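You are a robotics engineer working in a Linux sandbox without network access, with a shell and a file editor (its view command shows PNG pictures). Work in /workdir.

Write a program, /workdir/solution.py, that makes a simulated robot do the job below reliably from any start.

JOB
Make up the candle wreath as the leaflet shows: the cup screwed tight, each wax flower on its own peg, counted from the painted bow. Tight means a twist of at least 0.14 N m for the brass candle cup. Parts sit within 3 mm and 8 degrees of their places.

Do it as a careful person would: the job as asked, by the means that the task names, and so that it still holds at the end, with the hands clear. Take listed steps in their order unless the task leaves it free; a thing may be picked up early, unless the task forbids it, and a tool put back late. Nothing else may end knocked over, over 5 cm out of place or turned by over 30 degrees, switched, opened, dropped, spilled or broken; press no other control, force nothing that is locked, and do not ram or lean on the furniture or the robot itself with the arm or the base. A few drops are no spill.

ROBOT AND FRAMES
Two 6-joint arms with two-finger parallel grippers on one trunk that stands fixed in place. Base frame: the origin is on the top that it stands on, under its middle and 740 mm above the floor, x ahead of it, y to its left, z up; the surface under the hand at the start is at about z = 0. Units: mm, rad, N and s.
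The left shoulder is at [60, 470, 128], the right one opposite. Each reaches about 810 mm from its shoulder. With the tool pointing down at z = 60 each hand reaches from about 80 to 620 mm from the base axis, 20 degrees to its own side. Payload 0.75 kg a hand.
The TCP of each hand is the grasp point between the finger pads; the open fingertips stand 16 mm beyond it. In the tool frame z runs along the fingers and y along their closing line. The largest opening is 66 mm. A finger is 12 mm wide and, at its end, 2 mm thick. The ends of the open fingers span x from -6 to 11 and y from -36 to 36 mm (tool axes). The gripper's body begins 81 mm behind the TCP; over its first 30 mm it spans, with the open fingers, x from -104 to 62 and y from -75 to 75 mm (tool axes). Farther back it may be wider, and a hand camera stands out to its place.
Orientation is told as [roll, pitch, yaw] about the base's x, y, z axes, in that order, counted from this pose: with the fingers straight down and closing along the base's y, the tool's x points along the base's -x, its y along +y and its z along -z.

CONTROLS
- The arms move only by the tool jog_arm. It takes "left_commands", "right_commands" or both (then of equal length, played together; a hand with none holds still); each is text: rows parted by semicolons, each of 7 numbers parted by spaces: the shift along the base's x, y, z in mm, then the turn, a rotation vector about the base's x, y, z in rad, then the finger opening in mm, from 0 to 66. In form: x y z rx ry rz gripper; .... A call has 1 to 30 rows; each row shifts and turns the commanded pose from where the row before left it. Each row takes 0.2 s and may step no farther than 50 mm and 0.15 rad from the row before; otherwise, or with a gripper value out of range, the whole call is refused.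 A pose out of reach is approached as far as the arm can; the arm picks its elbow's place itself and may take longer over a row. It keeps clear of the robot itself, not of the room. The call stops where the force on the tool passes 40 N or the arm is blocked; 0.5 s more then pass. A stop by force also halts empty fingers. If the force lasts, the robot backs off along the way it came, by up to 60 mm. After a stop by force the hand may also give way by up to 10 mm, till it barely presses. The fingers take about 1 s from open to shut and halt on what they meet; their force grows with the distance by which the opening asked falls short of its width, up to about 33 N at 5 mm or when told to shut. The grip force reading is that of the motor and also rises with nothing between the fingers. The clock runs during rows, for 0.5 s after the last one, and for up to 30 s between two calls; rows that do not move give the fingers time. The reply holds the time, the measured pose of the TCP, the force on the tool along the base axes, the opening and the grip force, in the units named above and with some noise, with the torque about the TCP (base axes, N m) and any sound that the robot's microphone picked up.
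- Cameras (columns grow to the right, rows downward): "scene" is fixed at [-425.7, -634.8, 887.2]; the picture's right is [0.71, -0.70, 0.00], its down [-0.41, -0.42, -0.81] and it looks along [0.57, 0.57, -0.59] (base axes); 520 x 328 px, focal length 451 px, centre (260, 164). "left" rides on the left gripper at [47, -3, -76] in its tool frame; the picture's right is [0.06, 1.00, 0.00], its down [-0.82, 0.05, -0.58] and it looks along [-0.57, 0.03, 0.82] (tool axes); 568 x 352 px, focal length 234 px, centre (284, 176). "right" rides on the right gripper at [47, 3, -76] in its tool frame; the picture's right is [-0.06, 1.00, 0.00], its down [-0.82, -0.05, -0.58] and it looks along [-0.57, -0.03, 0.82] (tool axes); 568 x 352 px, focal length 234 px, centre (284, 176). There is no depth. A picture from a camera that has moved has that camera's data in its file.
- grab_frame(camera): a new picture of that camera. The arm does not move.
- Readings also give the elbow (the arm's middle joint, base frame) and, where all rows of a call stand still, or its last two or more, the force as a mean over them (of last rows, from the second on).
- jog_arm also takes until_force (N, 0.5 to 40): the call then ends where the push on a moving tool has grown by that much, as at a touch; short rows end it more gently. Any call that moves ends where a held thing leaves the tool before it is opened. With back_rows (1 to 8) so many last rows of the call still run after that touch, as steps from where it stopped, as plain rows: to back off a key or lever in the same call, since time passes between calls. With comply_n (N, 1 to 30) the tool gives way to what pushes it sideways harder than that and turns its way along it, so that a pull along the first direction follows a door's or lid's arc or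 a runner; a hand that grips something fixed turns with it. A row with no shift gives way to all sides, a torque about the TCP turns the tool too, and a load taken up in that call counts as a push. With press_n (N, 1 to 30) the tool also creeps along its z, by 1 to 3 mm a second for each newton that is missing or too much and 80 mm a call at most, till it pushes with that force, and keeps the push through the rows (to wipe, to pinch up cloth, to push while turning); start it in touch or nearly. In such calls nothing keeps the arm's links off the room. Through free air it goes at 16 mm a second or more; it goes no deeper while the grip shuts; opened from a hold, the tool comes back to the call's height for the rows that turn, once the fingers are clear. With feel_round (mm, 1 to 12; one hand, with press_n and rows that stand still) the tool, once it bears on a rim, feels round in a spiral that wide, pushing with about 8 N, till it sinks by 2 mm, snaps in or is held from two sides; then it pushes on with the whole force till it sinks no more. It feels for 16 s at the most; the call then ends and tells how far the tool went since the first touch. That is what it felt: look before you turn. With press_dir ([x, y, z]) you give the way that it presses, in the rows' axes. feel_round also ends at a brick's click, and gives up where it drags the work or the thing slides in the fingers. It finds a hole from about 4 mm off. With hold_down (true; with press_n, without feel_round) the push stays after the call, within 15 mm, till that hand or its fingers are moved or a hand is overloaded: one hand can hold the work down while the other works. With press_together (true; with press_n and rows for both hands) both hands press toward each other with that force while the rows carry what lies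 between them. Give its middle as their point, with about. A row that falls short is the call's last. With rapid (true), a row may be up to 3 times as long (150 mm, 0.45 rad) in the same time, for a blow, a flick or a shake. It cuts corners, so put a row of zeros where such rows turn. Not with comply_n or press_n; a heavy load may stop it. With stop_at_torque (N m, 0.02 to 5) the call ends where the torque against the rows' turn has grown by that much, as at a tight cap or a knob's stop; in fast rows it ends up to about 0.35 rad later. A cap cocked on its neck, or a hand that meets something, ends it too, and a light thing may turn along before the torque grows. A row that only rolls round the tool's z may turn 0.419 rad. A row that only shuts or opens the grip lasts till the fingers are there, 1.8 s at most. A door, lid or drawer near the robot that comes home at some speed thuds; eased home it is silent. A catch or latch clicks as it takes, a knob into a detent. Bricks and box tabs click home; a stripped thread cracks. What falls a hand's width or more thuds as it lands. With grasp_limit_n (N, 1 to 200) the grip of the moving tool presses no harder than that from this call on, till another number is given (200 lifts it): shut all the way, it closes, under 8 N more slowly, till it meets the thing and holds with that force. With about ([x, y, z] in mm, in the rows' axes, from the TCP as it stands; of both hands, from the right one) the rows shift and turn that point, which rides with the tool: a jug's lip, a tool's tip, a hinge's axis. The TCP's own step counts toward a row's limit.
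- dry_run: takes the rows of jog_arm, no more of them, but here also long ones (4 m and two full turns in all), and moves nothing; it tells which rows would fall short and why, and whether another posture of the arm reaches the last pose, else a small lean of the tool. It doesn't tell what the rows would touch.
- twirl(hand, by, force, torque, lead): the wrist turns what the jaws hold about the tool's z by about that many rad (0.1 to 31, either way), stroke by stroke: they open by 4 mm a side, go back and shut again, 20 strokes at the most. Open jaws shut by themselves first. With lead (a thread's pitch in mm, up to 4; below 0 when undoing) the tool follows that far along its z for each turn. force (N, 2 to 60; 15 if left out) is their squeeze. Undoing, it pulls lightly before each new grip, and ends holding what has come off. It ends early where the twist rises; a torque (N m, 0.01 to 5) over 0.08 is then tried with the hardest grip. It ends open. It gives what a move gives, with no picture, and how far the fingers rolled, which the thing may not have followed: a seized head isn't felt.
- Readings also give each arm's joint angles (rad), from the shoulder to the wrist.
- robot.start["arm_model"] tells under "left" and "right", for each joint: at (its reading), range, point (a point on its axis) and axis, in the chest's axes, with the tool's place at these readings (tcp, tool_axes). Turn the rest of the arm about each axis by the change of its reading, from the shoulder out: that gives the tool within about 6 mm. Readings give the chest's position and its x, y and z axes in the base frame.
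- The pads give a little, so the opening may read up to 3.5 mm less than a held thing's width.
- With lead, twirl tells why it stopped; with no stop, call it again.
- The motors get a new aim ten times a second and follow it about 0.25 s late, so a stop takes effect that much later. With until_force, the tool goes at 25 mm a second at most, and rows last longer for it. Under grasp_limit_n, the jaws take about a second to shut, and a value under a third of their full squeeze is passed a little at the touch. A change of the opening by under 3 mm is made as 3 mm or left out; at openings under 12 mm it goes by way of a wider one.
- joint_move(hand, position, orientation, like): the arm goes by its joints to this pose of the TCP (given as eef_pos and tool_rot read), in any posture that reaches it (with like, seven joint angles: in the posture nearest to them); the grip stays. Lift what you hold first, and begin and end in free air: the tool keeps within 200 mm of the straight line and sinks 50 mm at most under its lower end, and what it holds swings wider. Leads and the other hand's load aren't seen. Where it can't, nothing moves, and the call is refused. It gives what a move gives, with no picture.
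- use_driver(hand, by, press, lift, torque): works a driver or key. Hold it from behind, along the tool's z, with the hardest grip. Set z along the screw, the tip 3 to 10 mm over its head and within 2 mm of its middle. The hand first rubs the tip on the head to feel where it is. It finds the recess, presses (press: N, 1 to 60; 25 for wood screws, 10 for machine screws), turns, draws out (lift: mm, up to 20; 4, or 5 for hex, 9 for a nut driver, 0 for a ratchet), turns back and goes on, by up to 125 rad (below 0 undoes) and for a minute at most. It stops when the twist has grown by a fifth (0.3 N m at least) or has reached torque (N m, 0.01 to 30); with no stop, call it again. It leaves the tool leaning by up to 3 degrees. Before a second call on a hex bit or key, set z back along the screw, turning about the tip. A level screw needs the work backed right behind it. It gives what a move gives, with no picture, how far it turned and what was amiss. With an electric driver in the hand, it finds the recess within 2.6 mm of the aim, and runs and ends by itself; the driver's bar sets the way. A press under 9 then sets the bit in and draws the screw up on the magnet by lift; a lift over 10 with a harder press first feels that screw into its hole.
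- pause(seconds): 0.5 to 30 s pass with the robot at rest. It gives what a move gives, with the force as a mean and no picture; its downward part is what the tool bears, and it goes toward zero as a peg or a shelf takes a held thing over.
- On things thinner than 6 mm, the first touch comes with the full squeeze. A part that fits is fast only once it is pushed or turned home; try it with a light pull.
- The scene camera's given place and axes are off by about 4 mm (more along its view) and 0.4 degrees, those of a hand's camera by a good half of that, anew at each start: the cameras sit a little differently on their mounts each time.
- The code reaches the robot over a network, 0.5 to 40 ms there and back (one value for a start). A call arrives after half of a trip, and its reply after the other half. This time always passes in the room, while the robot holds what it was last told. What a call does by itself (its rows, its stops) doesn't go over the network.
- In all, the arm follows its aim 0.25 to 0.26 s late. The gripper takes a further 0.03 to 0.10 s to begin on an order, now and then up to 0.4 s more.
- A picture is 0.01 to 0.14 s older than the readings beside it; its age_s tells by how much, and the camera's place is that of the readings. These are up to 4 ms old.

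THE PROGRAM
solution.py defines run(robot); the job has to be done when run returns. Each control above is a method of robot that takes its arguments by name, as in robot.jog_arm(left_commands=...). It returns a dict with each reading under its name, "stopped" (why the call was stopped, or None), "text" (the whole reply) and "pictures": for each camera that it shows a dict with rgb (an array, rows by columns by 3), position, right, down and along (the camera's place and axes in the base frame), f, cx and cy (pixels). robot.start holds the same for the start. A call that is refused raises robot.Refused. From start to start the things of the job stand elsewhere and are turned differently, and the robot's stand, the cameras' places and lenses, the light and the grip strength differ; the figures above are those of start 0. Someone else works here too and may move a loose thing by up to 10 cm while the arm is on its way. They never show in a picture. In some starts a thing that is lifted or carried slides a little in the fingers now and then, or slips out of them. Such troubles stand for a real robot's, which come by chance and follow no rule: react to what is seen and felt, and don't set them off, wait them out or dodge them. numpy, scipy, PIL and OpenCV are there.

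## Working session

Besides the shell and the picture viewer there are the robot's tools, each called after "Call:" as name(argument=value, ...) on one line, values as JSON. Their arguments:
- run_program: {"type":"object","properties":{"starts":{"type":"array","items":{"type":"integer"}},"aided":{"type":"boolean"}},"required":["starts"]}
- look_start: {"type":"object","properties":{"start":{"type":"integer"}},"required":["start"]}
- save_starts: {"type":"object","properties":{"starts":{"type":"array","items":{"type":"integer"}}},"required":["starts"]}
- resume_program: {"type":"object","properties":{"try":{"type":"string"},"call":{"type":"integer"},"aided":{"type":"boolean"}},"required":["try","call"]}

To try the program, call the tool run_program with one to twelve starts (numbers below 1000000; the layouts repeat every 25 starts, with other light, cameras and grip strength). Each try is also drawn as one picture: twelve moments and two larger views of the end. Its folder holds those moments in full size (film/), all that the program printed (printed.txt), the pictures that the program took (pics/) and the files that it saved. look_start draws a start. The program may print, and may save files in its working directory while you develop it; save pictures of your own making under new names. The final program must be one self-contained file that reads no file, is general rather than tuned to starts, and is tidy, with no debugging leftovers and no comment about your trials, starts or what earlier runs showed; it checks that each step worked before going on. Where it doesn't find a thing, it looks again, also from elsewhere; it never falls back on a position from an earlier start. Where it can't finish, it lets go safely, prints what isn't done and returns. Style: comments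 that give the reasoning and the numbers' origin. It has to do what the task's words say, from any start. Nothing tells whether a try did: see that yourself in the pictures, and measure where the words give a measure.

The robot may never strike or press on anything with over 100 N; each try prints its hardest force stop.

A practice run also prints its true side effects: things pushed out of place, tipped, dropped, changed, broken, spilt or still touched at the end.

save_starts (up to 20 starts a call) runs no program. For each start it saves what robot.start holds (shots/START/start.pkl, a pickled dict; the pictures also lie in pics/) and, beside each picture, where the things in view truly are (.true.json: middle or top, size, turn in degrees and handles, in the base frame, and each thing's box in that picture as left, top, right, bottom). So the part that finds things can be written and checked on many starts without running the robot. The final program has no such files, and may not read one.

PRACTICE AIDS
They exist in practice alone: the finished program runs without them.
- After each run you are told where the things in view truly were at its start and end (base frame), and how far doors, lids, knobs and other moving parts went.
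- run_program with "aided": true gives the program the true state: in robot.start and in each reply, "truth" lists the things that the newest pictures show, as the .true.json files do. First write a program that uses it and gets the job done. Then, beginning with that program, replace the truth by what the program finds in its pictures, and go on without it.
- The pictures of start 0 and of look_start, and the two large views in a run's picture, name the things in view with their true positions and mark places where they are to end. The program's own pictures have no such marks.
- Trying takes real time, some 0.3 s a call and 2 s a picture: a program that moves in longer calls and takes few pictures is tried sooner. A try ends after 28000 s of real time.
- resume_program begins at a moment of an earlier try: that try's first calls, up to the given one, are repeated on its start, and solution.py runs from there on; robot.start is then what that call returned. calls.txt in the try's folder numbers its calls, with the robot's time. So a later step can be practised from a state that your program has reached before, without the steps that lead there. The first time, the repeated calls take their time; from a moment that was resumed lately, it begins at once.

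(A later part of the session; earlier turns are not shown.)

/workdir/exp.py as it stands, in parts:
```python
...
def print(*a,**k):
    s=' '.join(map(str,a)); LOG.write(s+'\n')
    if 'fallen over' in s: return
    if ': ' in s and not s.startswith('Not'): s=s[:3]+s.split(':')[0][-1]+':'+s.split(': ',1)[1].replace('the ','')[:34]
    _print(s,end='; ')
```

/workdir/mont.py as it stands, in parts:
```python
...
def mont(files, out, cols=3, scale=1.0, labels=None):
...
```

Call:
run_program(starts=[600,601,602,603,604,605,606,607,608,609,610,611])

```text
start 600: the program ran to its end; ended at 1192 s after 830 calls; force stops 0; side effects: none; picture: runs/045_start600/film.png
truly, at the start (base frame, mm): wreath board middle [354.0, 106.0, 15.0], turned -179.0 degrees; wreath rose middle [205.0, 11.0, 20.0], turned -162.0 degrees; wreath succulent middle [291.0, -203.0, 15.0], turned 44.0 degrees; wreath peony middle [296.0, -44.0, 16.0], turned 154.0 degrees; wreath daisy middle [210.0, 518.0, 10.0], turned -37.0 degrees; wreath succulent middle [418.0, 292.0, 15.0], turned 100.0 degrees; wreath rose middle [332.0, -272.0, 20.0], turned -70.0 degrees; wreath blossom middle [358.0, 291.0, 12.0], turned 71.0 degrees; wreath succulent middle [188.0, -96.0, 15.0], turned -13.0 degrees; wreath peony middle [358.0, 421.0, 16.0], turned 23.0 degrees; pillar candle middle [379.0, -194.0, 39.0], turned 146.0 degrees; china drip ring middle [532.0, 320.0, 6.0], turned -78.0 degrees; brass candle cup middle [174.0, 176.0, 13.0], turned -23.0 degrees; candle wreath leaflet middle [579.0, 53.0, 133.0], turned -91.0 degrees; tall upright middle [415.0, -487.0, 107.0], turned -90.0 degrees; short upright middle [365.0, -487.0, 65.0], turned -90.0 degrees
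truly, at the end (base frame, mm): wreath board middle [355.0, 104.0, 15.0], turned -179.0 degrees; wreath rose middle [401.0, 41.0, 40.0], turned -48.0 degrees; wreath succulent middle [281.0, 124.0, 35.0], turned 100.0 degrees; wreath peony middle [283.0, 77.0, 36.0], turned 160.0 degrees; wreath daisy middle [311.0, 40.0, 30.0], turned -103.0 degrees; wreath succulent middle [355.0, 27.0, 35.0], turned 140.0 degrees; wreath rose middle [307.0, 163.0, 40.0], turned -32.0 degrees; wreath blossom middle [428.0, 79.0, 32.0], turned -24.0 degrees; wreath succulent middle [429.0, 126.0, 35.0], turned 106.0 degrees; wreath peony middle [401.0, 165.0, 36.0], turned -15.0 degrees; pillar candle middle [355.0, 104.0, 73.0], turned -171.0 degrees; china drip ring middle [355.0, 104.0, 52.0], turned 135.0 degrees; tall upright middle [415.0, -487.0, 107.0], turned -90.0 degrees; short upright middle [365.0, -487.0, 65.0], turned -90.0 degrees; tall upright middle [415.0, -543.0, 107.0], turned -90.0 degrees; short upright middle [365.0, -543.0, 65.0], turned -90.0 degrees
The wreath is made up.

start 601: the program ran to its end; ended at 1023 s after 714 calls; force stops 0; side effects: none; picture: runs/045_start601/film.png
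truly, at the start (base frame, mm): wreath board middle [272.0, 52.0, 15.0], turned -98.0 degrees; wreath rose middle [320.0, 316.0, 20.0], turned 145.0 degrees; wreath succulent middle [34.0, -188.0, 15.0], turned -150.0 degrees; wreath peony middle [345.0, -358.0, 16.0], turned 94.0 degrees; wreath daisy middle [356.0, 226.0, 10.0], turned 39.0 degrees; wreath succulent middle [277.0, 414.0, 15.0], turned -156.0 degrees; wreath rose middle [260.0, -200.0, 20.0], turned 79.0 degrees; wreath blossom middle [72.0, 148.0, 12.0], turned -50.0 degrees; wreath succulent middle [114.0, 83.0, 15.0], turned 107.0 degrees; wreath peony middle [236.0, 253.0, 16.0], turned 69.0 degrees; pillar candle middle [167.0, -127.0, 39.0], turned -8.0 degrees; china drip ring middle [423.0, 435.0, 6.0], turned 177.0 degrees; brass candle cup middle [343.0, -131.0, 13.0], turned 13.0 degrees; candle wreath leaflet middle [529.0, 135.0, 133.0], turned -97.0 degrees; tall upright middle [365.0, -537.0, 107.0], turned -90.0 degrees; short upright middle [315.0, -537.0, 65.0], turned -90.0 degrees
truly, at the end (base frame, mm): wreath board middle [272.0, 55.0, 15.0], turned -100.0 degrees; wreath rose middle [341.0, 89.0, 40.0], turned 123.0 degrees; wreath succulent middle [263.0, 131.0, 35.0], turned -124.0 degrees; wreath peony middle [285.0, -21.0, 36.0], turned 136.0 degrees; wreath daisy middle [327.0, 0.0, 30.0], turned 110.0 degrees; wreath succulent middle [238.0, -14.0, 35.0], turned -166.0 degrees; wreath rose middle [204.0, 18.0, 40.0], turned 139.0 degrees; wreath blossom middle [309.0, 122.0, 32.0], turned -18.0 degrees; wreath succulent middle [348.0, 42.0, 35.0], turned 74.0 degrees; wreath peony middle [220.0, 112.0, 36.0], turned 111.0 degrees; pillar candle middle [272.0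, 55.0, 73.0], turned -162.0 degrees; china drip ring middle [272.0, 55.0, 52.0], turned 121.0 degrees; brass candle cup middle [272.0, 55.0, 33.0], turned -176.0 degrees; tall upright middle [365.0, -537.0, 107.0], turned -90.0 degrees; short upright middle [315.0, -537.0, 65.0], turned -90.0 degrees; tall upright middle [365.0, -593.0, 107.0], turned -90.0 degrees
The wreath is made up.

start 602: the program ran to its end; ended at 1107 s after 766 calls; force stops 0; side effects: none; picture: runs/045_start602/film.png
truly, at the start (base frame, mm): wreath board middle [298.0, 253.0, 15.0], turned -2.0 degrees; wreath rose middle [449.0, 496.0, 20.0], turned -128.0 degrees; wreath succulent middle [508.0, -5.0, 15.0], turned 29.0 degrees; wreath peony middle [363.0, -139.0, 16.0], turned -25.0 degrees; wreath daisy middle [470.0, 425.0, 10.0], turned -6.0 degrees; wreath succulent middle [154.0, 625.0, 15.0], turned -98.0 degrees; wreath rose middle [295.0, 2.0, 20.0], turned 37.0 degrees; wreath blossom middle [306.0, 654.0, 12.0], turned 172.0 degrees; wreath succulent middle [470.0, 126.0, 15.0], turned -167.0 degrees; wreath peony middle [243.0, 486.0, 16.0], turned 163.0 degrees; pillar candle middle [234.0, -73.0, 39.0], turned 45.0 degrees; china drip ring middle [380.0, 595.0, 6.0], turned 74.0 degrees; brass candle cup middle [195.0, 27.0, 13.0], turned -27.0 degrees; tall upright middle [465.0, -393.0, 107.0], turned -90.0 degrees; short upright middle [415.0, -393.0, 65.0], turned -90.0 degrees; tall upright middle [465.0, -337.0, 107.0], turned -90.0 degrees
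truly, at the end (base frame, mm): wreath board middle [298.0, 252.0, 15.0], turned -2.0 degrees; wreath rose middle [343.0, 190.0, 40.0], turned -174.0 degrees; wreath succulent middle [300.0, 329.0, 35.0], turned 85.0 degrees; wreath peony middle [248.0, 193.0, 36.0], turned 37.0 degrees; wreath daisy middle [345.0, 314.0, 30.0], turned -27.0 degrees; wreath succulent middle [371.0, 228.0, 35.0], turned 98.0 degrees; wreath rose middle [255.0, 316.0, 40.0], turned 76.0 degrees; wreath blossom middle [226.0, 279.0, 32.0], turned 73.0 degrees; wreath succulent middle [223.0, 233.0, 35.0], turned 103.0 degrees; wreath peony middle [371.0, 275.0, 36.0], turned 103.0 degrees; pillar candle middle [298.0, 252.0, 73.0], turned -75.0 degrees; china drip ring middle [298.0, 252.0, 52.0], turned 10.0 degrees; tall upright middle [465.0, -393.0, 107.0], turned -90.0 degrees; short upright middle [415.0, -393.0, 65.0], turned -90.0 degrees; header sign middle [290.0, -350.0, 31.0], turned -90.0 degrees; tall upright middle [465.0, -337.0, 107.0], turned -90.0 degrees
succulent on peg 5: the board isn't where it was
The wreath is made up.

start 603: the program ran to its end; ended at 1117 s after 777 calls; force stops 0; side effects: none; picture: runs/045_start603/film.png
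truly, at the start (base frame, mm): wreath board middle [406.0, 179.0, 15.0], turned -82.0 degrees; wreath rose middle [463.0, 348.0, 20.0], turned 32.0 degrees; wreath succulent middle [365.0, -196.0, 15.0], turned 57.0 degrees; wreath peony middle [251.0, -120.0, 16.0], turned 38.0 degrees; wreath daisy middle [221.0, 383.0, 10.0], turned -179.0 degrees; wreath succulent middle [362.0, 355.0, 15.0], turned -26.0 degrees; wreath rose middle [414.0, -18.0, 20.0], turned -142.0 degrees; wreath blossom middle [361.0, 516.0, 12.0], turned -54.0 degrees; wreath succulent middle [259.0, -27.0, 15.0], turned -24.0 degrees; wreath peony middle [205.0, 183.0, 16.0], turned 153.0 degrees; pillar candle middle [243.0, -234.0, 39.0], turned 179.0 degrees; china drip ring middle [566.0, 411.0, 6.0], turned -155.0 degrees; brass candle cup middle [124.0, 70.0, 13.0], turned 24.0 degrees; candle wreath leaflet middle [661.0, 103.0, 133.0], turned -92.0 degrees; tall upright middle [465.0, -437.0, 107.0], turned -90.0 degrees; short upright middle [415.0, -437.0, 65.0], turned -90.0 degrees
truly, at the end (base frame, mm): wreath board middle [407.0, 177.0, 15.0], turned -82.0 degrees; wreath rose middle [463.0, 230.0, 40.0], turned 18.0 degrees; wreath succulent middle [375.0, 247.0, 35.0], turned 150.0 degrees; wreath peony middle [341.0, 215.0, 36.0], turned 107.0 degrees; wreath daisy middle [476.0, 142.0, 30.0], turned -121.0 degrees; wreath succulent middle [484.0, 188.0, 35.0], turned -66.0 degrees; wreath rose middle [354.0, 121.0, 40.0], turned -137.0 degrees; wreath blossom middle [421.0, 253.0, 32.0], turned -93.0 degrees; wreath succulent middle [396.0, 101.0, 35.0], turned -45.0 degrees; wreath peony middle [443.0, 109.0, 36.0], turned -123.0 degrees; pillar candle middle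 [407.0, 177.0, 73.0], turned -106.0 degrees; china drip ring middle [406.0, 177.0, 52.0], turned 172.0 degrees; tall upright middle [465.0, -437.0, 107.0], turned -90.0 degrees; short upright middle [415.0, -437.0, 65.0], turned -90.0 degrees; header sign middle [290.0, -450.0, 31.0], turned -90.0 degrees; tall upright middle [465.0, -493.0, 107.0], turned -90.0 degrees
The wreath is made up.

start 604: the program ran to its end; ended at 1022 s after 698 calls; force stops 0; side effects: none; picture: runs/045_start604/film.png
truly, at the start (base frame, mm): wreath board middle [175.0, 37.0, 15.0], turned -85.0 degrees; wreath rose middle [357.0, 421.0, 20.0], turned -21.0 degrees; wreath succulent middle [148.0, -192.0, 15.0], turned 169.0 degrees; wreath peony middle [372.0, -46.0, 16.0], turned 119.0 degrees; wreath daisy middle [127.0, 323.0, 10.0], turned 46.0 degrees; wreath succulent middle [253.0, 381.0, 15.0], turned 156.0 degrees; wreath rose middle [341.0, -216.0, 20.0], turned -22.0 degrees; wreath blossom middle [381.0, 210.0, 12.0], turned -34.0 degrees; wreath succulent middle [95.0, -121.0, 15.0], turned 71.0 degrees; wreath peony middle [99.0, 231.0, 16.0], turned 57.0 degrees; pillar candle middle [408.0, -267.0, 39.0], turned 65.0 degrees; china drip ring middle [236.0, 253.0, 6.0], turned 91.0 degrees; brass candle cup middle [425.0, -174.0, 13.0], turned 165.0 degrees; candle wreath leaflet middle [531.0, 133.0, 133.0], turned -87.0 degrees; tall upright middle [365.0, -537.0, 107.0], turned -90.0 degrees; short upright middle [315.0, -537.0, 65.0], turned -90.0 degrees
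truly, at the end (base frame, mm): wreath board middle [177.0, 41.0, 15.0], turned -85.0 degrees; wreath rose middle [120.0, -12.0, 40.0], turned -96.0 degrees; wreath succulent middle [148.0, 113.0, 35.0], turned -26.0 degrees; wreath peony middle [208.0, -29.0, 36.0], turned 80.0 degrees; wreath daisy middle [243.0, 2.0, 30.0], turned 129.0 degrees; wreath succulent middle [253.0, 48.0, 35.0], turned 110.0 degrees; wreath rose middle [235.0, 91.0, 40.0], turned 62.0 degrees; wreath blossom middle [196.0, 116.0, 32.0], turned 84.0 degrees; wreath succulent middle [161.0, -34.0, 35.0], turned 156.0 degrees; wreath peony middle [112.0, 83.0, 36.0], turned 56.0 degrees; pillar candle middle [176.0, 41.0, 73.0], turned 20.0 degrees; china drip ring middle [176.0, 41.0, 52.0], turned 68.0 degrees; brass candle cup middle [177.0, 41.0, 33.0], turned 17.0 degrees; tall upright middle [365.0, -537.0, 107.0], turned -90.0 degrees; short upright middle [315.0, -537.0, 65.0], turned -90.0 degrees; tall upright middle [365.0, -593.0, 107.0], turned -90.0 degrees
blossom on peg 7: the blossom isn't where it was
The wreath is made up.

start 605: the program ran to its end; ended at 932 s after 650 calls; force stops 0; side effects: none; picture: runs/045_start605/film.png
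truly, at the start (base frame, mm): wreath board middle [333.0, 35.0, 15.0], turned -93.0 degrees; wreath rose middle [329.0, 224.0, 20.0], turned -42.0 degrees; wreath succulent middle [484.0, -8.0, 15.0], turned -100.0 degrees; wreath peony middle [417.0, -238.0, 16.0], turned 5.0 degrees; wreath daisy middle [566.0, 352.0, 10.0], turned -66.0 degrees; wreath succulent middle [156.0, 301.0, 15.0], turned 11.0 degrees; wreath rose middle [66.0, -75.0, 20.0], turned 163.0 degrees; wreath blossom middle [485.0, 126.0, 12.0], turned -50.0 degrees; wreath succulent middle [353.0, -158.0, 15.0], turned 15.0 degrees; wreath peony middle [253.0, 201.0, 16.0], turned -169.0 degrees; pillar candle middle [444.0, -167.0, 39.0], turned 9.0 degrees; china drip ring middle [302.0, 346.0, 6.0], turned 81.0 degrees; brass candle cup middle [456.0, -334.0, 13.0], turned -51.0 degrees; tall upright middle [465.0, -537.0, 107.0], turned -90.0 degrees; short upright middle [415.0, -537.0, 65.0], turned -90.0 degrees; candle wreath leaflet middle [647.0, 61.0, 133.0], turned -90.0 degrees
truly, at the end (base frame, mm): wreath board middle [333.0, 38.0, 15.0], turned -101.0 degrees; wreath rose middle [402.0, 70.0, 40.0], turned -118.0 degrees; wreath succulent middle [325.0, 114.0, 35.0], turned -77.0 degrees; wreath peony middle [344.0, -38.0, 36.0], turned -11.0 degrees; wreath daisy middle [386.0, -18.0, 30.0], turned -40.0 degrees; wreath succulent middle [408.0, 23.0, 35.0], turned -96.0 degrees; wreath rose middle [265.0, 2.0, 40.0], turned 113.0 degrees; wreath blossom middle [370.0, 104.0, 32.0], turned -149.0 degrees; wreath succulent middle [298.0, -31.0, 35.0], turned 125.0 degrees; wreath peony middle [282.0, 95.0, 36.0], turned -124.0 degrees; pillar candle middle [333.0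, 38.0, 73.0], turned -58.0 degrees; china drip ring middle [333.0, 38.0, 52.0], turned 90.0 degrees; brass candle cup middle [333.0, 38.0, 33.0], turned 131.0 degrees; tall upright middle [465.0, -537.0, 107.0], turned -90.0 degrees; short upright middle [415.0, -537.0, 65.0], turned -90.0 degrees; header sign middle [290.0, -550.0, 31.0], turned -90.0 degrees
The wreath is made up.

start 606: the program ran to its end; ended at 1018 s after 690 calls; force stops 0; side effects: none; picture: runs/045_start606/film.png
truly, at the start (base frame, mm): wreath board middle [277.0, -28.0, 15.0], turned 79.0 degrees; wreath rose middle [40.0, 136.0, 20.0], turned -56.0 degrees; wreath succulent middle [286.0, -397.0, 15.0], turned -113.0 degrees; wreath peony middle [41.0, -255.0, 16.0], turned 158.0 degrees; wreath daisy middle [226.0, 310.0, 10.0], turned -94.0 degrees; wreath succulent middle [135.0, 280.0, 15.0], turned -66.0 degrees; wreath rose middle [444.0, -70.0, 20.0], turned -71.0 degrees; wreath blossom middle [214.0, 206.0, 12.0], turned 116.0 degrees; wreath succulent middle [439.0, -207.0, 15.0], turned -112.0 degrees; wreath peony middle [435.0, 344.0, 16.0], turned -122.0 degrees; pillar candle middle [336.0, -255.0, 39.0], turned -165.0 degrees; china drip ring middle [344.0, 212.0, 6.0], turned 85.0 degrees; brass candle cup middle [127.0, -224.0, 13.0], turned -170.0 degrees; candle wreath leaflet middle [590.0, -33.0, 133.0], turned -91.0 degrees; tall upright middle [415.0, -587.0, 107.0], turned -90.0 degrees; short upright middle [365.0, -587.0, 65.0], turned -90.0 degrees
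truly, at the end (base frame, mm): wreath board middle [278.0, -28.0, 15.0], turned 78.0 degrees; wreath rose middle [346.0, 6.0, 40.0], turned -21.0 degrees; wreath succulent middle [202.0, -12.0, 35.0], turned -30.0 degrees; wreath peony middle [327.0, -87.0, 36.0], turned 116.0 degrees; wreath daisy middle [225.0, 29.0, 30.0], turned -148.0 degrees; wreath succulent middle [314.0, 39.0, 35.0], turned 165.0 degrees; wreath rose middle [207.0, -59.0, 40.0], turned -138.0 degrees; wreath blossom middle [239.0, -95.0, 32.0], turned -52.0 degrees; wreath succulent middle [284.0, -105.0, 35.0], turned -106.0 degrees; wreath peony middle [268.0, 48.0, 36.0], turned 135.0 degrees; pillar candle middle [278.0, -28.0, 73.0], turned -140.0 degrees; china drip ring middle [278.0, -29.0, 52.0], turned 158.0 degrees; brass candle cup middle [278.0, -28.0, 33.0], turned -31.0 degrees; tall upright middle [415.0, -587.0, 107.0], turned -90.0 degrees; short upright middle [365.0, -587.0, 65.0], turned -90.0 degrees; tall upright middle [415.0, -643.0, 107.0], turned -90.0 degrees
succulent on peg 2: the succulent isn't where it was
The wreath is made up.

start 607: the program ran to its end; ended at 990 s after 678 calls; force stops 0; side effects: none; picture: runs/045_start607/film.png
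truly, at the start (base frame, mm): wreath board middle [308.0, 8.0, 15.0], turned -88.0 degrees; wreath rose middle [147.0, 35.0, 20.0], turned -126.0 degrees; wreath succulent middle [348.0, -237.0, 15.0], turned 86.0 degrees; wreath peony middle [247.0, -161.0, 16.0], turned 34.0 degrees; wreath daisy middle [235.0, 215.0, 10.0], turned -41.0 degrees; wreath succulent middle [352.0, 160.0, 15.0], turned 49.0 degrees; wreath rose middle [77.0, -158.0, 20.0], turned 20.0 degrees; wreath blossom middle [107.0, 115.0, 12.0], turned -2.0 degrees; wreath succulent middle [208.0, -268.0, 15.0], turned 149.0 degrees; wreath peony middle [127.0, 310.0, 16.0], turned -68.0 degrees; pillar candle middle [464.0, 51.0, 39.0], turned -28.0 degrees; china drip ring middle [510.0, 382.0, 6.0], turned 122.0 degrees; brass candle cup middle [464.0, -291.0, 13.0], turned -164.0 degrees; candle wreath leaflet middle [607.0, -40.0, 133.0], turned -89.0 degrees; tall upright middle [415.0, -587.0, 107.0], turned -90.0 degrees; short upright middle [365.0, -587.0, 65.0], turned -90.0 degrees
truly, at the end (base frame, mm): wreath board middle [309.0, 8.0, 15.0], turned -89.0 degrees; wreath rose middle [370.0, 54.0, 40.0], turned -154.0 degrees; wreath succulent middle [288.0, -67.0, 35.0], turned 28.0 degrees; wreath peony middle [335.0, -64.0, 36.0], turned 30.0 degrees; wreath daisy middle [372.0, -36.0, 30.0], turned 106.0 degrees; wreath succulent middle [386.0, 9.0, 35.0], turned 173.0 degrees; wreath rose middle [249.0, -41.0, 40.0], turned -1.0 degrees; wreath blossom middle [332.0, 81.0, 32.0], turned 25.0 degrees; wreath succulent middle [285.0, 82.0, 35.0], turned -49.0 degrees; wreath peony middle [247.0, 55.0, 36.0], turned -5.0 degrees; pillar candle middle [309.0, 8.0,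 73.0], turned -162.0 degrees; china drip ring middle [309.0, 8.0, 52.0], turned 146.0 degrees; tall upright middle [415.0, -587.0, 107.0], turned -90.0 degrees; short upright middle [365.0, -587.0, 65.0], turned -90.0 degrees; tall upright middle [415.0, -643.0, 107.0], turned -90.0 degrees; header sign middle [240.0, -600.0, 31.0], turned -90.0 degrees
The wreath is made up.

start 608: the program ran to its end; ended at 1144 s after 817 calls; force stops 0; side effects: none; picture: runs/045_start608/film.png
truly, at the start (base frame, mm): wreath board middle [310.0, 110.0, 15.0], turned -90.0 degrees; wreath rose middle [377.0, 488.0, 20.0], turned 87.0 degrees; wreath succulent middle [277.0, -57.0, 15.0], turned -109.0 degrees; wreath peony middle [456.0, -141.0, 16.0], turned 179.0 degrees; wreath daisy middle [215.0, 303.0, 10.0], turned 32.0 degrees; wreath succulent middle [68.0, 122.0, 15.0], turned 127.0 degrees; wreath rose middle [180.0, -256.0, 20.0], turned 87.0 degrees; wreath blossom middle [340.0, 283.0, 12.0], turned -129.0 degrees; wreath succulent middle [187.0, -195.0, 15.0], turned -106.0 degrees; wreath peony middle [165.0, -2.0, 16.0], turned 89.0 degrees; pillar candle middle [451.0, 67.0, 39.0], turned 83.0 degrees; china drip ring middle [461.0, 458.0, 6.0], turned 83.0 degrees; brass candle cup middle [365.0, -80.0, 13.0], turned 99.0 degrees; candle wreath leaflet middle [593.0, 135.0, 133.0], turned -90.0 degrees; tall upright middle [415.0, -487.0, 107.0], turned -90.0 degrees; short upright middle [365.0, -487.0, 65.0], turned -90.0 degrees
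truly, at the end (base frame, mm): wreath board middle [309.0, 109.0, 15.0], turned -90.0 degrees; wreath rose middle [249.0, 62.0, 40.0], turned 16.0 degrees; wreath succulent middle [387.0, 109.0, 35.0], turned -124.0 degrees; wreath peony middle [249.0, 156.0, 36.0], turned -178.0 degrees; wreath daisy middle [372.0, 65.0, 30.0], turned 95.0 degrees; wreath succulent middle [287.0, 36.0, 35.0], turned -173.0 degrees; wreath rose middle [372.0, 154.0, 40.0], turned 144.0 degrees; wreath blossom middle [335.0, 182.0, 32.0], turned -144.0 degrees; wreath succulent middle [288.0, 183.0, 35.0], turned -49.0 degrees; wreath peony middle [334.0, 36.0, 36.0], turned 108.0 degrees; pillar candle middle [309.0, 109.0, 73.0], turned -19.0 degrees; china drip ring middle [309.0, 109.0, 52.0], turned 29.0 degrees; tall upright middle [415.0, -487.0, 107.0], turned -90.0 degrees; short upright middle [365.0, -487.0, 65.0], turned -90.0 degrees; tall upright middle [415.0, -543.0, 107.0], turned -90.0 degrees; short upright middle [365.0, -543.0, 65.0], turned -90.0 degrees
The wreath is made up.

start 609: the program ran to its end; ended at 1009 s after 682 calls; force stops 0; side effects: none; picture: runs/045_start609/film.png
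truly, at the start (base frame, mm): wreath board middle [351.0, 56.0, 15.0], turned -148.0 degrees; wreath rose middle [407.0, 261.0, 20.0], turned 60.0 degrees; wreath succulent middle [316.0, -171.0, 15.0], turned -105.0 degrees; wreath peony middle [413.0, -211.0, 16.0], turned -172.0 degrees; wreath daisy middle [499.0, 357.0, 10.0], turned 11.0 degrees; wreath succulent middle [266.0, 285.0, 15.0], turned 170.0 degrees; wreath rose middle [237.0, -202.0, 20.0], turned -28.0 degrees; wreath blossom middle [507.0, 253.0, 12.0], turned 23.0 degrees; wreath succulent middle [151.0, -132.0, 15.0], turned 126.0 degrees; pillar candle middle [527.0, -237.0, 39.0], turned 56.0 degrees; china drip ring middle [418.0, 468.0, 6.0], turned -91.0 degrees; brass candle cup middle [161.0, -22.0, 13.0], turned -73.0 degrees; candle wreath leaflet middle [658.0, 48.0, 133.0], turned -92.0 degrees; tall upright middle [465.0, -537.0, 107.0], turned -90.0 degrees; short upright middle [415.0, -537.0, 65.0], turned -90.0 degrees
truly, at the end (base frame, mm): wreath board middle [354.0, 54.0, 15.0], turned -149.0 degrees; wreath rose middle [425.0, 23.0, 40.0], turned -109.0 degrees; wreath succulent middle [394.0, -12.0, 35.0], turned -101.0 degrees; wreath peony middle [305.0, -6.0, 36.0], turned 157.0 degrees; wreath daisy middle [348.0, -23.0, 30.0], turned -173.0 degrees; wreath succulent middle [406.0, 110.0, 35.0], turned 165.0 degrees; wreath rose middle [283.0, 81.0, 40.0], turned 23.0 degrees; wreath blossom middle [430.0, 70.0, 32.0], turned -15.0 degrees; wreath succulent middle [280.0, 35.0, 35.0], turned 20.0 degrees; wreath peony middle [363.0, 130.0, 36.0], turned 26.0 degrees; pillar candle middle [355.0, 54.0, 73.0], turned 163.0 degrees; china drip ring middle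 [355.0, 54.0, 52.0], turned -105.0 degrees; brass candle cup middle [354.0, 54.0, 33.0], turned 51.0 degrees; tall upright middle [465.0, -537.0, 107.0], turned -90.0 degrees; short upright middle [415.0, -537.0, 65.0], turned -90.0 degrees; header sign middle [290.0, -550.0, 31.0], turned -90.0 degrees
cup on the stud: the cup isn't where it was
candle in the cup: stopped in row 7 (right hand): the held thing left the tool; the commanded pose is now the measured one
The wreath is made up.

start 610: the program ran to its end; ended at 1007 s after 696 calls; force stops 0; side effects: none; picture: runs/045_start610/film.png
truly, at the start (base frame, mm): wreath board middle [366.0, 72.0, 15.0], turned -97.0 degrees; wreath rose middle [381.0, 253.0, 20.0], turned -167.0 degrees; wreath succulent middle [221.0, -89.0, 15.0], turned 36.0 degrees; wreath peony middle [327.0, -144.0, 16.0], turned 80.0 degrees; wreath daisy middle [290.0, 329.0, 10.0], turned 24.0 degrees; wreath succulent middle [588.0, 273.0, 15.0], turned -23.0 degrees; wreath rose middle [289.0, -210.0, 20.0], turned 116.0 degrees; wreath blossom middle [507.0, 225.0, 12.0], turned -86.0 degrees; wreath succulent middle [432.0, -198.0, 15.0], turned -89.0 degrees; wreath peony middle [381.0, 479.0, 16.0], turned -179.0 degrees; pillar candle middle [459.0, -268.0, 39.0], turned -48.0 degrees; china drip ring middle [433.0, 368.0, 6.0], turned 11.0 degrees; brass candle cup middle [132.0, -9.0, 13.0], turned 126.0 degrees; candle wreath leaflet middle [653.0, -3.0, 133.0], turned -91.0 degrees
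truly, at the end (base frame, mm): wreath board middle [365.0, 72.0, 15.0], turned -97.0 degrees; wreath rose middle [433.0, 109.0, 40.0], turned 114.0 degrees; wreath succulent middle [335.0, 1.0, 35.0], turned -59.0 degrees; wreath peony middle [382.0, -3.0, 36.0], turned 84.0 degrees; wreath daisy middle [423.0, 20.0, 30.0], turned -146.0 degrees; wreath succulent middle [442.0, 62.0, 35.0], turned -54.0 degrees; wreath rose middle [300.0, 32.0, 40.0], turned 34.0 degrees; wreath blossom middle [398.0, 141.0, 32.0], turned -62.0 degrees; wreath succulent middle [352.0, 147.0, 35.0], turned -41.0 degrees; wreath peony middle [311.0, 126.0, 36.0], turned 173.0 degrees; pillar candle middle [365.0, 71.0, 73.0], turned 89.0 degrees; china drip ring middle [365.0, 72.0, 52.0], turned 4.0 degrees; tall upright middle [465.0, -537.0, 107.0], turned -90.0 degrees; header sign middle [290.0, -550.0, 31.0], turned -90.0 degrees; sign rest middle [290.0, -550.0, 8.0], turned -90.0 degrees; upright block middle [440.0, -565.0, 12.0], turned -90.0 degrees
The wreath is made up.

start 611: the program ran to its end; ended at 1121 s after 784 calls; force stops 0; side effects: none; picture: runs/045_start611/film.png
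truly, at the start (base frame, mm): wreath board middle [416.0, 21.0, 15.0], turned 4.0 degrees; wreath rose middle [238.0, 200.0, 20.0], turned -153.0 degrees; wreath succulent middle [114.0, -99.0, 15.0], turned -85.0 degrees; wreath peony middle [201.0, 19.0, 16.0], turned -140.0 degrees; wreath daisy middle [303.0, 263.0, 10.0], turned -97.0 degrees; wreath succulent middle [385.0, 304.0, 15.0], turned -74.0 degrees; wreath rose middle [458.0, -262.0, 20.0], turned -172.0 degrees; wreath blossom middle [130.0, 208.0, 12.0], turned 88.0 degrees; wreath succulent middle [489.0, -147.0, 15.0], turned -174.0 degrees; wreath peony middle [372.0, 175.0, 16.0], turned 8.0 degrees; pillar candle middle [260.0, -206.0, 39.0], turned 20.0 degrees; china drip ring middle [548.0, 347.0, 6.0], turned 49.0 degrees; brass candle cup middle [386.0, -163.0, 13.0], turned 123.0 degrees; candle wreath leaflet middle [645.0, 53.0, 133.0], turned -90.0 degrees; tall upright middle [465.0, -537.0, 107.0], turned -90.0 degrees; short upright middle [415.0, -537.0, 65.0], turned -90.0 degrees
truly, at the end (base frame, mm): wreath board middle [416.0, 20.0, 15.0], turned 4.0 degrees; wreath rose middle [367.0, 79.0, 40.0], turned -71.0 degrees; wreath succulent middle [492.0, 3.0, 35.0], turned -48.0 degrees; wreath peony middle [487.0, 50.0, 36.0], turned -123.0 degrees; wreath daisy middle [456.0, 86.0, 30.0], turned -101.0 degrees; wreath succulent middle [410.0, 97.0, 35.0], turned -60.0 degrees; wreath rose middle [468.0, -37.0, 40.0], turned -153.0 degrees; wreath blossom middle [342.0, 39.0, 32.0], turned -157.0 degrees; wreath succulent middle [344.0, -8.0, 35.0], turned -151.0 degrees; wreath peony middle [374.0, -44.0, 36.0], turned 4.0 degrees; pillar candle middle [416.0,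 20.0, 73.0], turned -133.0 degrees; china drip ring middle [416.0, 19.0, 52.0], turned 159.0 degrees; brass candle cup middle [416.0, 20.0, 33.0], turned 156.0 degrees; tall upright middle [465.0, -537.0, 107.0], turned -90.0 degrees; short upright middle [415.0, -537.0, 65.0], turned -90.0 degrees; header sign middle [290.0, -550.0, 31.0], turned -90.0 degrees
cup on the stud: the cup isn't where it was
cup on the stud: not on its seat: cup on the stud
cup on the stud: no hand can take the cup to its seat
The wreath is made up.
```

```bash
cd /workdir && cp solution.py old/final_b.py && ls runs/045_start611 runs/045_start611/film | head -40; ls runs/045_start611/pics | wc -l; cat runs/045_start611/printed.txt
```

```text
runs/045_start611:
calls.txt
film
film.png
pics
printed.txt
solution.py

runs/045_start611/film:
00_0s.png
01_36s.png
02_87s.png
03_126s.png
04_182s.png
05_258s.png
06_398s.png
07_553s.png
08_684s.png
09_800s.png
10_987s.png
11_1121s.png
248
cup on the stud: the cup isn't where it was
cup on the stud: not on its seat: cup on the stud
cup on the stud: no hand can take the cup to its seat
The wreath is made up.
```

View /workdir/runs/045_start611/film.png

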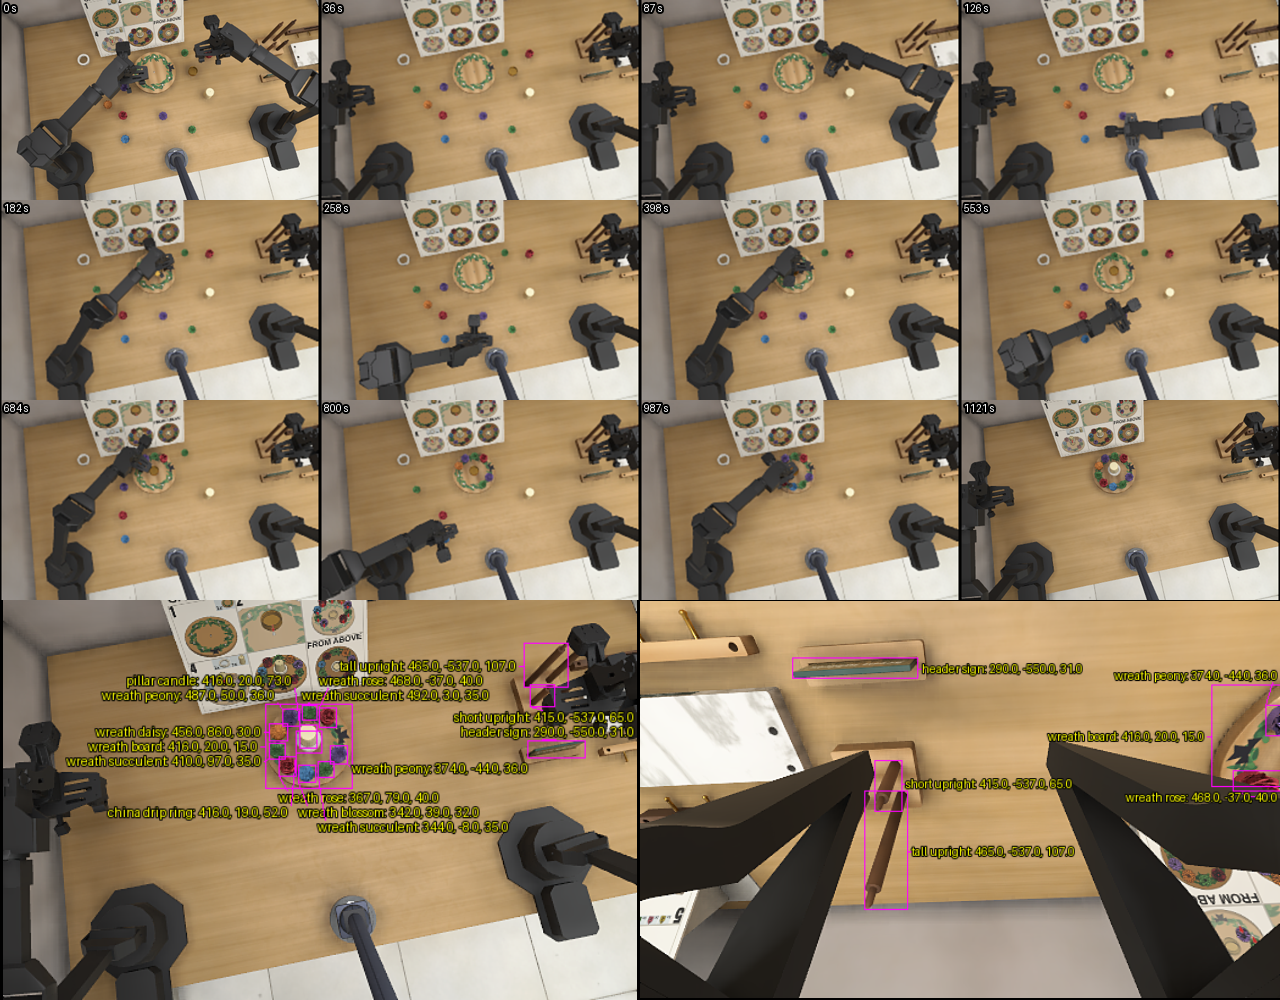

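```bash
cd /workdir && awk '$2>150 && $2<400' runs/045_start611/calls.txt | awk '{printf "%s:%s:%s ", $1,$2,substr($4,1,1)}' | fold -w 200 | head -20; echo; ls runs/045_start611/pics | grep png | sed -n 15,60p | tr '\n' ' '; cat mont.py
```

```text
91:150.8:j 92:152.1:j 93:153.0:j 94:153.7:j 95:154.4:j 96:154.4:g 97:156.2:j 98:156.2:g 99:162.7:j 100:164.2:j 101:164.2:g 102:165.4:j 103:166.7:j 104:167.8:j 105:168.5:j 106:169.2:j 107:171.0:j 108:1
72.7:j 109:174.4:j 110:176.1:j 111:181.2:j 112:182.1:j 113:183.6:j 114:184.5:j 115:184.5:g 116:186.3:j 117:186.3:g 118:191.0:j 119:191.0:g 120:195.8:j 121:195.8:g 122:203.4:j 123:203.4:g 124:207.5:j 1
25:207.5:g 126:211.3:j 127:211.3:g 128:215.3:j 129:215.3:g 130:219.7:j 131:219.7:g 132:220.9:j 133:220.9:g 134:221.9:j 135:223.2:j 136:224.6:j 137:225.9:j 138:227.2:j 139:228.5:j 140:229.2:j 141:229.9
:j 142:229.9:g 143:231.7:j 144:231.7:g 145:238.3:j 146:239.0:j 147:239.0:g 148:240.3:j 149:241.7:j 150:243.0:j 151:244.3:j 152:245.6:j 153:246.9:j 154:248.2:j 155:249.5:j 156:250.9:j 157:252.0:j 158:2
52.7:j 159:253.4:j 160:254.1:j 161:254.8:j 162:255.5:j 163:256.2:j 164:257.0:j 165:257.7:j 166:258.4:j 167:259.1:j 168:260.8:j 169:261.7:j 170:264.5:j 171:264.5:g 172:271.4:j 173:271.4:g 174:278.3:j 1
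75:279.8:j 176:279.8:g 177:285.3:j 178:285.3:g 179:286.5:j 180:286.5:g 181:287.7:j 182:289.0:j 183:290.3:j 184:291.6:j 185:292.9:j 186:294.3:j 187:295.6:j 188:296.9:j 189:298.2:j 190:299.5:j 191:300.8
:j 192:301.6:j 193:302.3:j 194:303.0:j 195:303.7:j 196:304.4:j 197:304.4:g 198:306.1:j 199:306.1:g 200:312.7:j 201:316.0:j 202:316.0:g 203:317.3:j 204:318.6:j 205:319.9:j 206:321.0:j 207:321.9:j 208:3
22.7:j 209:324.4:j 210:326.2:j 211:333.1:j 212:337.2:j 213:338.1:j 214:339.2:j 215:345.9:j 216:348.9:j 217:348.9:g 218:349.8:j 219:351.1:j 220:352.4:j 221:353.4:j 222:354.3:j 223:355.0:j 224:356.6:j 2
25:362.7:j 226:366.8:j 227:367.9:j 228:369.1:j 229:375.6:j 230:378.5:j 231:379.4:j 232:379.4:g 233:380.4:j 234:381.7:j 235:383.0:j 236:384.1:j 237:384.8:j 238:385.7:j 239:387.5:j 240:393.3:j 241:398.2
:j 242:399.1:j 
037_right.png 040_right.png 045_left.png 050_right.png 053_right.png 069_right.png 072_right.png 076_right.png 099_left.png 101_left.png 118_left.png 120_left.png 124_left.png 140_left.png 142_left.png 144_left.png 147_left.png 149_left.png 152_left.png 154_left.png 156_left.png 159_left.png 161_left.png 170_left.png 173_left.png 176_left.png 202_left.png 205_left.png 208_left.png 210_left.png 213_left.png 231_left.png 233_left.png 236_left.png 253_left.png 270_left.png 285_left.png 302_left.png 319_left.png 338_left.png 340_left.png 343_left.png 353_left.png 355_left.png 358_left.png 377_left.png import cv2, numpy as np, sys
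def mont(files, out, cols=3, scale=1.0, labels=None):
    ims=[]
    for i,f in enumerate(files):
        im=cv2.imread(f) if isinstance(f,str) else f.copy()
        if scale!=1: im=cv2.resize(im,None,fx=scale,fy=scale,interpolation=cv2.INTER_CUBIC)
        if labels: cv2.putText(im,str(labels[i]),(4,14),0,0.5,(0,0,255),1)
        ims.append(im)
    h=max(i.shape[0] for i in ims); w=max(i.shape[1] for i in ims)
    rows=(len(ims)+cols-1)//cols
    M=np.zeros((rows*h,cols*w,3),np.uint8)
    for k,im in enumerate(ims):
        M[k//cols*h:k//cols*h+im.shape[0],k%cols*w:k%cols*w+im.shape[1]]=im
    cv2.imwrite(out,M)
```

```bash
cd /workdir && python3 - <<'E'
from mont import mont
n=['099_left','101_left','118_left','120_left','124_left','140_left','142_left','144_left','147_left','159_left','161_left','170_left']
mont([f'runs/045_start611/pics/{k}.png' for k in n],'v/a.png',3,0.8,n)
E
ls runs/045_start611/pics | grep png | head -30 | tr '\n' ' '; grep -c grab runs/045_start611/calls.txt;  grep grab runs/045_start611/calls.txt | head -45 | awk '{printf "%s:%s ", $1,$2}'
```

```text
000_left.png 000_right.png 000_scene.png 004_scene.png 009_left.png 011_left.png 014_left.png 016_left.png 018_left.png 025_right.png 027_right.png 030_right.png 032_right.png 035_right.png 037_right.png 040_right.png 045_left.png 050_right.png 053_right.png 069_right.png 072_right.png 076_right.png 099_left.png 101_left.png 118_left.png 120_left.png 124_left.png 140_left.png 142_left.png 144_left.png 121
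3:6.9 6:18.1 8:22.5 10:25.9 12:28.2 14:30.2 19:44.4 21:46.9 23:50.3 25:54.5 27:56.2 29:60.3 31:65.6 35:74.1 39:80.8 41:82.3 55:97.0 57:98.8 60:106.8 79:136.7 81:138.1 96:154.4 98:156.2 101:164.2 115:184.5 117:186.3 119:191.0 121:195.8 123:203.4 125:207.5 127:211.3 129:215.3 131:219.7 133:220.9 142:229.9 144:231.7 147:239.0 171:264.5 173:271.4 176:279.8 178:285.3 180:286.5 197:304.4 199:306.1 202:316.0 
```

View /workdir/v/a.png

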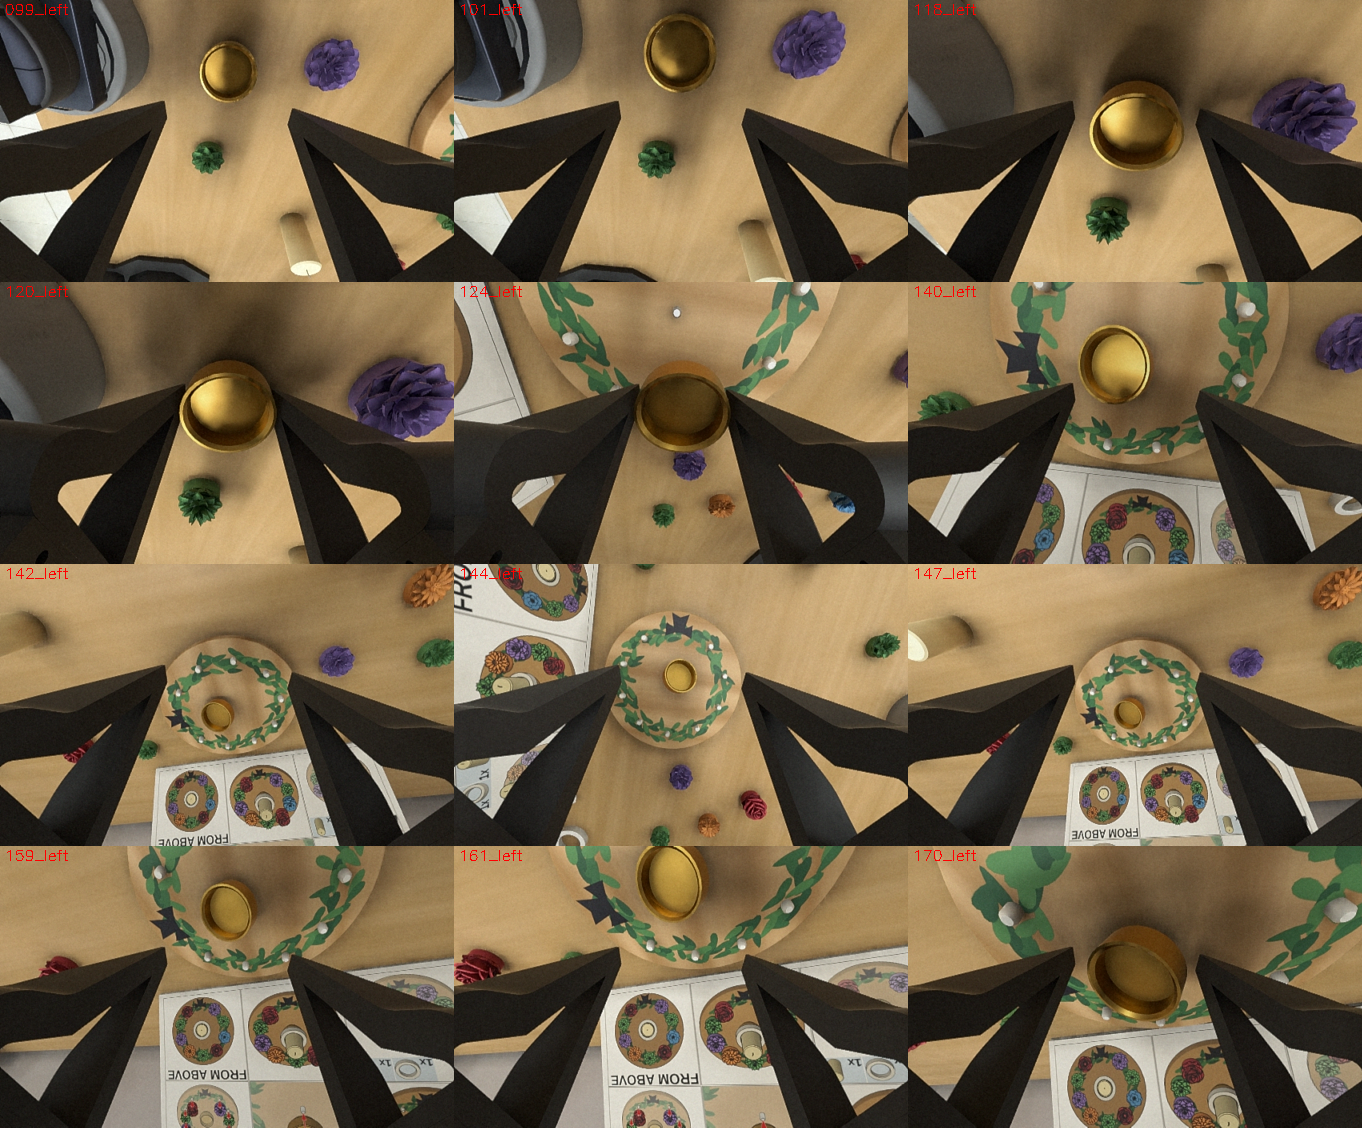

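```bash
cd /workdir && cat > chk.py <<'E'
import sys,numpy as np
order='RSPDSRBSP'; kinds='RSPDSRBSP'
for line in sys.stdin:
    v=line.split()
    if not v: continue
    n=v[0]; v=np.array(v[1:],float); b=v[:2]; yaw=v[2]; F=v[3:21].reshape(9,2); rest=v[21:].reshape(-1,2)
    a=np.radians(yaw-90+38+35.5*np.arange(9)); P=b+77.1*np.c_[np.cos(a),np.sin(a)]
    d=[min(np.hypot(*(F[i]-P[k])) for i in range(9) if kinds[i]==order[k]) for k in range(9)]
    print(n,'flowers %.1f'%max(d),'middle %.1f'%max(np.hypot(*(rest-b).T)))
E
python3 chk.py <<'E'
600 355 104 -179 401 41 281 124 283 77 311 40 355 27 307 163 428 79 429 126 401 165 355 104 355 104
601 272 55 -100 341 89 263 131 285 -21 327 0 238 -14 204 18 309 122 348 42 220 112 272 55 272 55
602 298 252 -2 343 190 300 329 248 193 345 314 371 228 255 316 226 279 223 233 371 275 298 252 298 252
603 407 177 -82 463 230 375 247 341 215 476 142 484 188 354 121 421 253 396 101 443 109 407 177 406 177
604 177 41 -85 120 -12 148 113 208 -29 243 2 253 48 235 91 196 116 161 -34 112 83 176 41 176 41
605 333 38 -101 402 70 325 114 344 -38 386 -18 408 23 265 2 370 104 298 -31 282 95 333 38 333 38
606 278 -28 78 346 6 202 -12 327 -87 225 29 314 39 207 -59 239 -95 284 -105 268 48 278 -28 278 -29
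607 309 8 -89 370 54 288 -67 335 -64 372 -36 386 9 249 -41 332 81 285 82 247 55 309 8 309 8
608 309 109 -90 249 62 387 109 249 156 372 65 287 36 372 154 335 182 288 183 334 36 309 109 309 109
609 354 54 -149 425 23 394 -12 305 -6 348 -23 406 110 283 81 430 70 280 35 363 130 355 54 355 54
610 365 72 -97 433 109 335 1 382 -3 423 20 442 62 300 32 398 141 352 147 311 126 365 71 365 72
611 416 20 4 367 79 492 3 487 50 456 86 410 97 468 -37 342 39 344 -8 374 -44 416 20 416 19
E
```

```text
600 flowers 1.3 middle 0.0
601 flowers 1.0 middle 0.0
602 flowers 0.9 middle 0.0
603 flowers 1.2 middle 1.0
604 flowers 0.9 middle 1.0
605 flowers 1.7 middle 0.0
606 flowers 1.3 middle 1.0
607 flowers 1.0 middle 0.0
608 flowers 0.9 middle 0.0
609 flowers 1.2 middle 1.0
610 flowers 1.2 middle 1.0
611 flowers 1.1 middle 1.0
```

View /workdir/runs/045_start609/film.png

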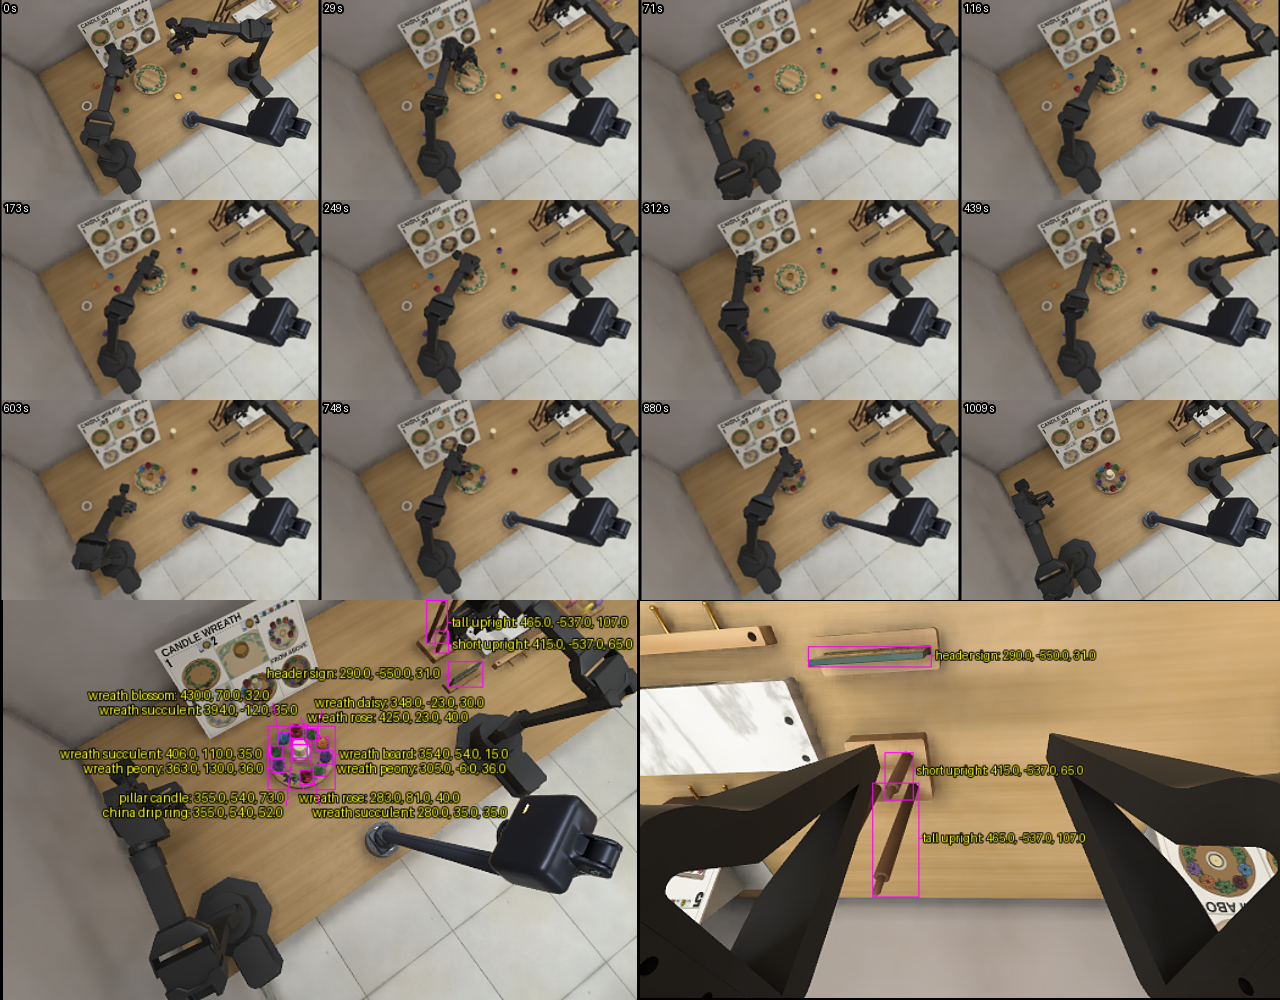

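```bash
cd /workdir && cat leafchk.py; ls shots | tr '\n' ' '
```

```text
import pickle, json, numpy as np, cv2
from mont import mont
def proj(p,X):
    d=X-p['position']; z=d@p['along']
    return np.stack([p['cx']+p['f']*(d@p['right'])/z,p['cy']+p['f']*(d@p['down'])/z],-1)
ims=[];lab=[]
for i in range(25):
    s=pickle.load(open(f'shots/{i}/start.pkl','rb'))
    T=[t for c in ['scene','left','right'] for t in json.load(open(f'shots/{i}/pics/000_{c}.true.json'))['things'] if 'leaflet' in t['name']]
    if not T: continue
    t=T[0]; a=np.radians(t['yaw']); ex=np.array([np.cos(a),np.sin(a),0]); ey=np.array([-np.sin(a),np.cos(a),0])
    c=np.array(t['centre']); o=c-ey*193/2; o[2]=0
    up=ey*np.sin(np.radians(30))+np.array([0,0,np.cos(np.radians(30))])
    u,v=np.meshgrid(np.arange(-60,230,1.0),np.arange(170,-10,-1.0))
    X=o+u[...,None]*ex+v[...,None]*up
    p=s['pictures']['scene']; q=proj(p,X).astype(np.float32)
    ims.append(cv2.remap(p['rgb'][...,::-1].copy(),q[...,0],q[...,1],cv2.INTER_CUBIC));lab.append(i)
mont(ims,'v/a.png',5,1.2,lab)
0 1 10 11 12 13 14 15 16 17 18 19 2 20 21 22 23 24 3 4 5 6 7 8 9 
```

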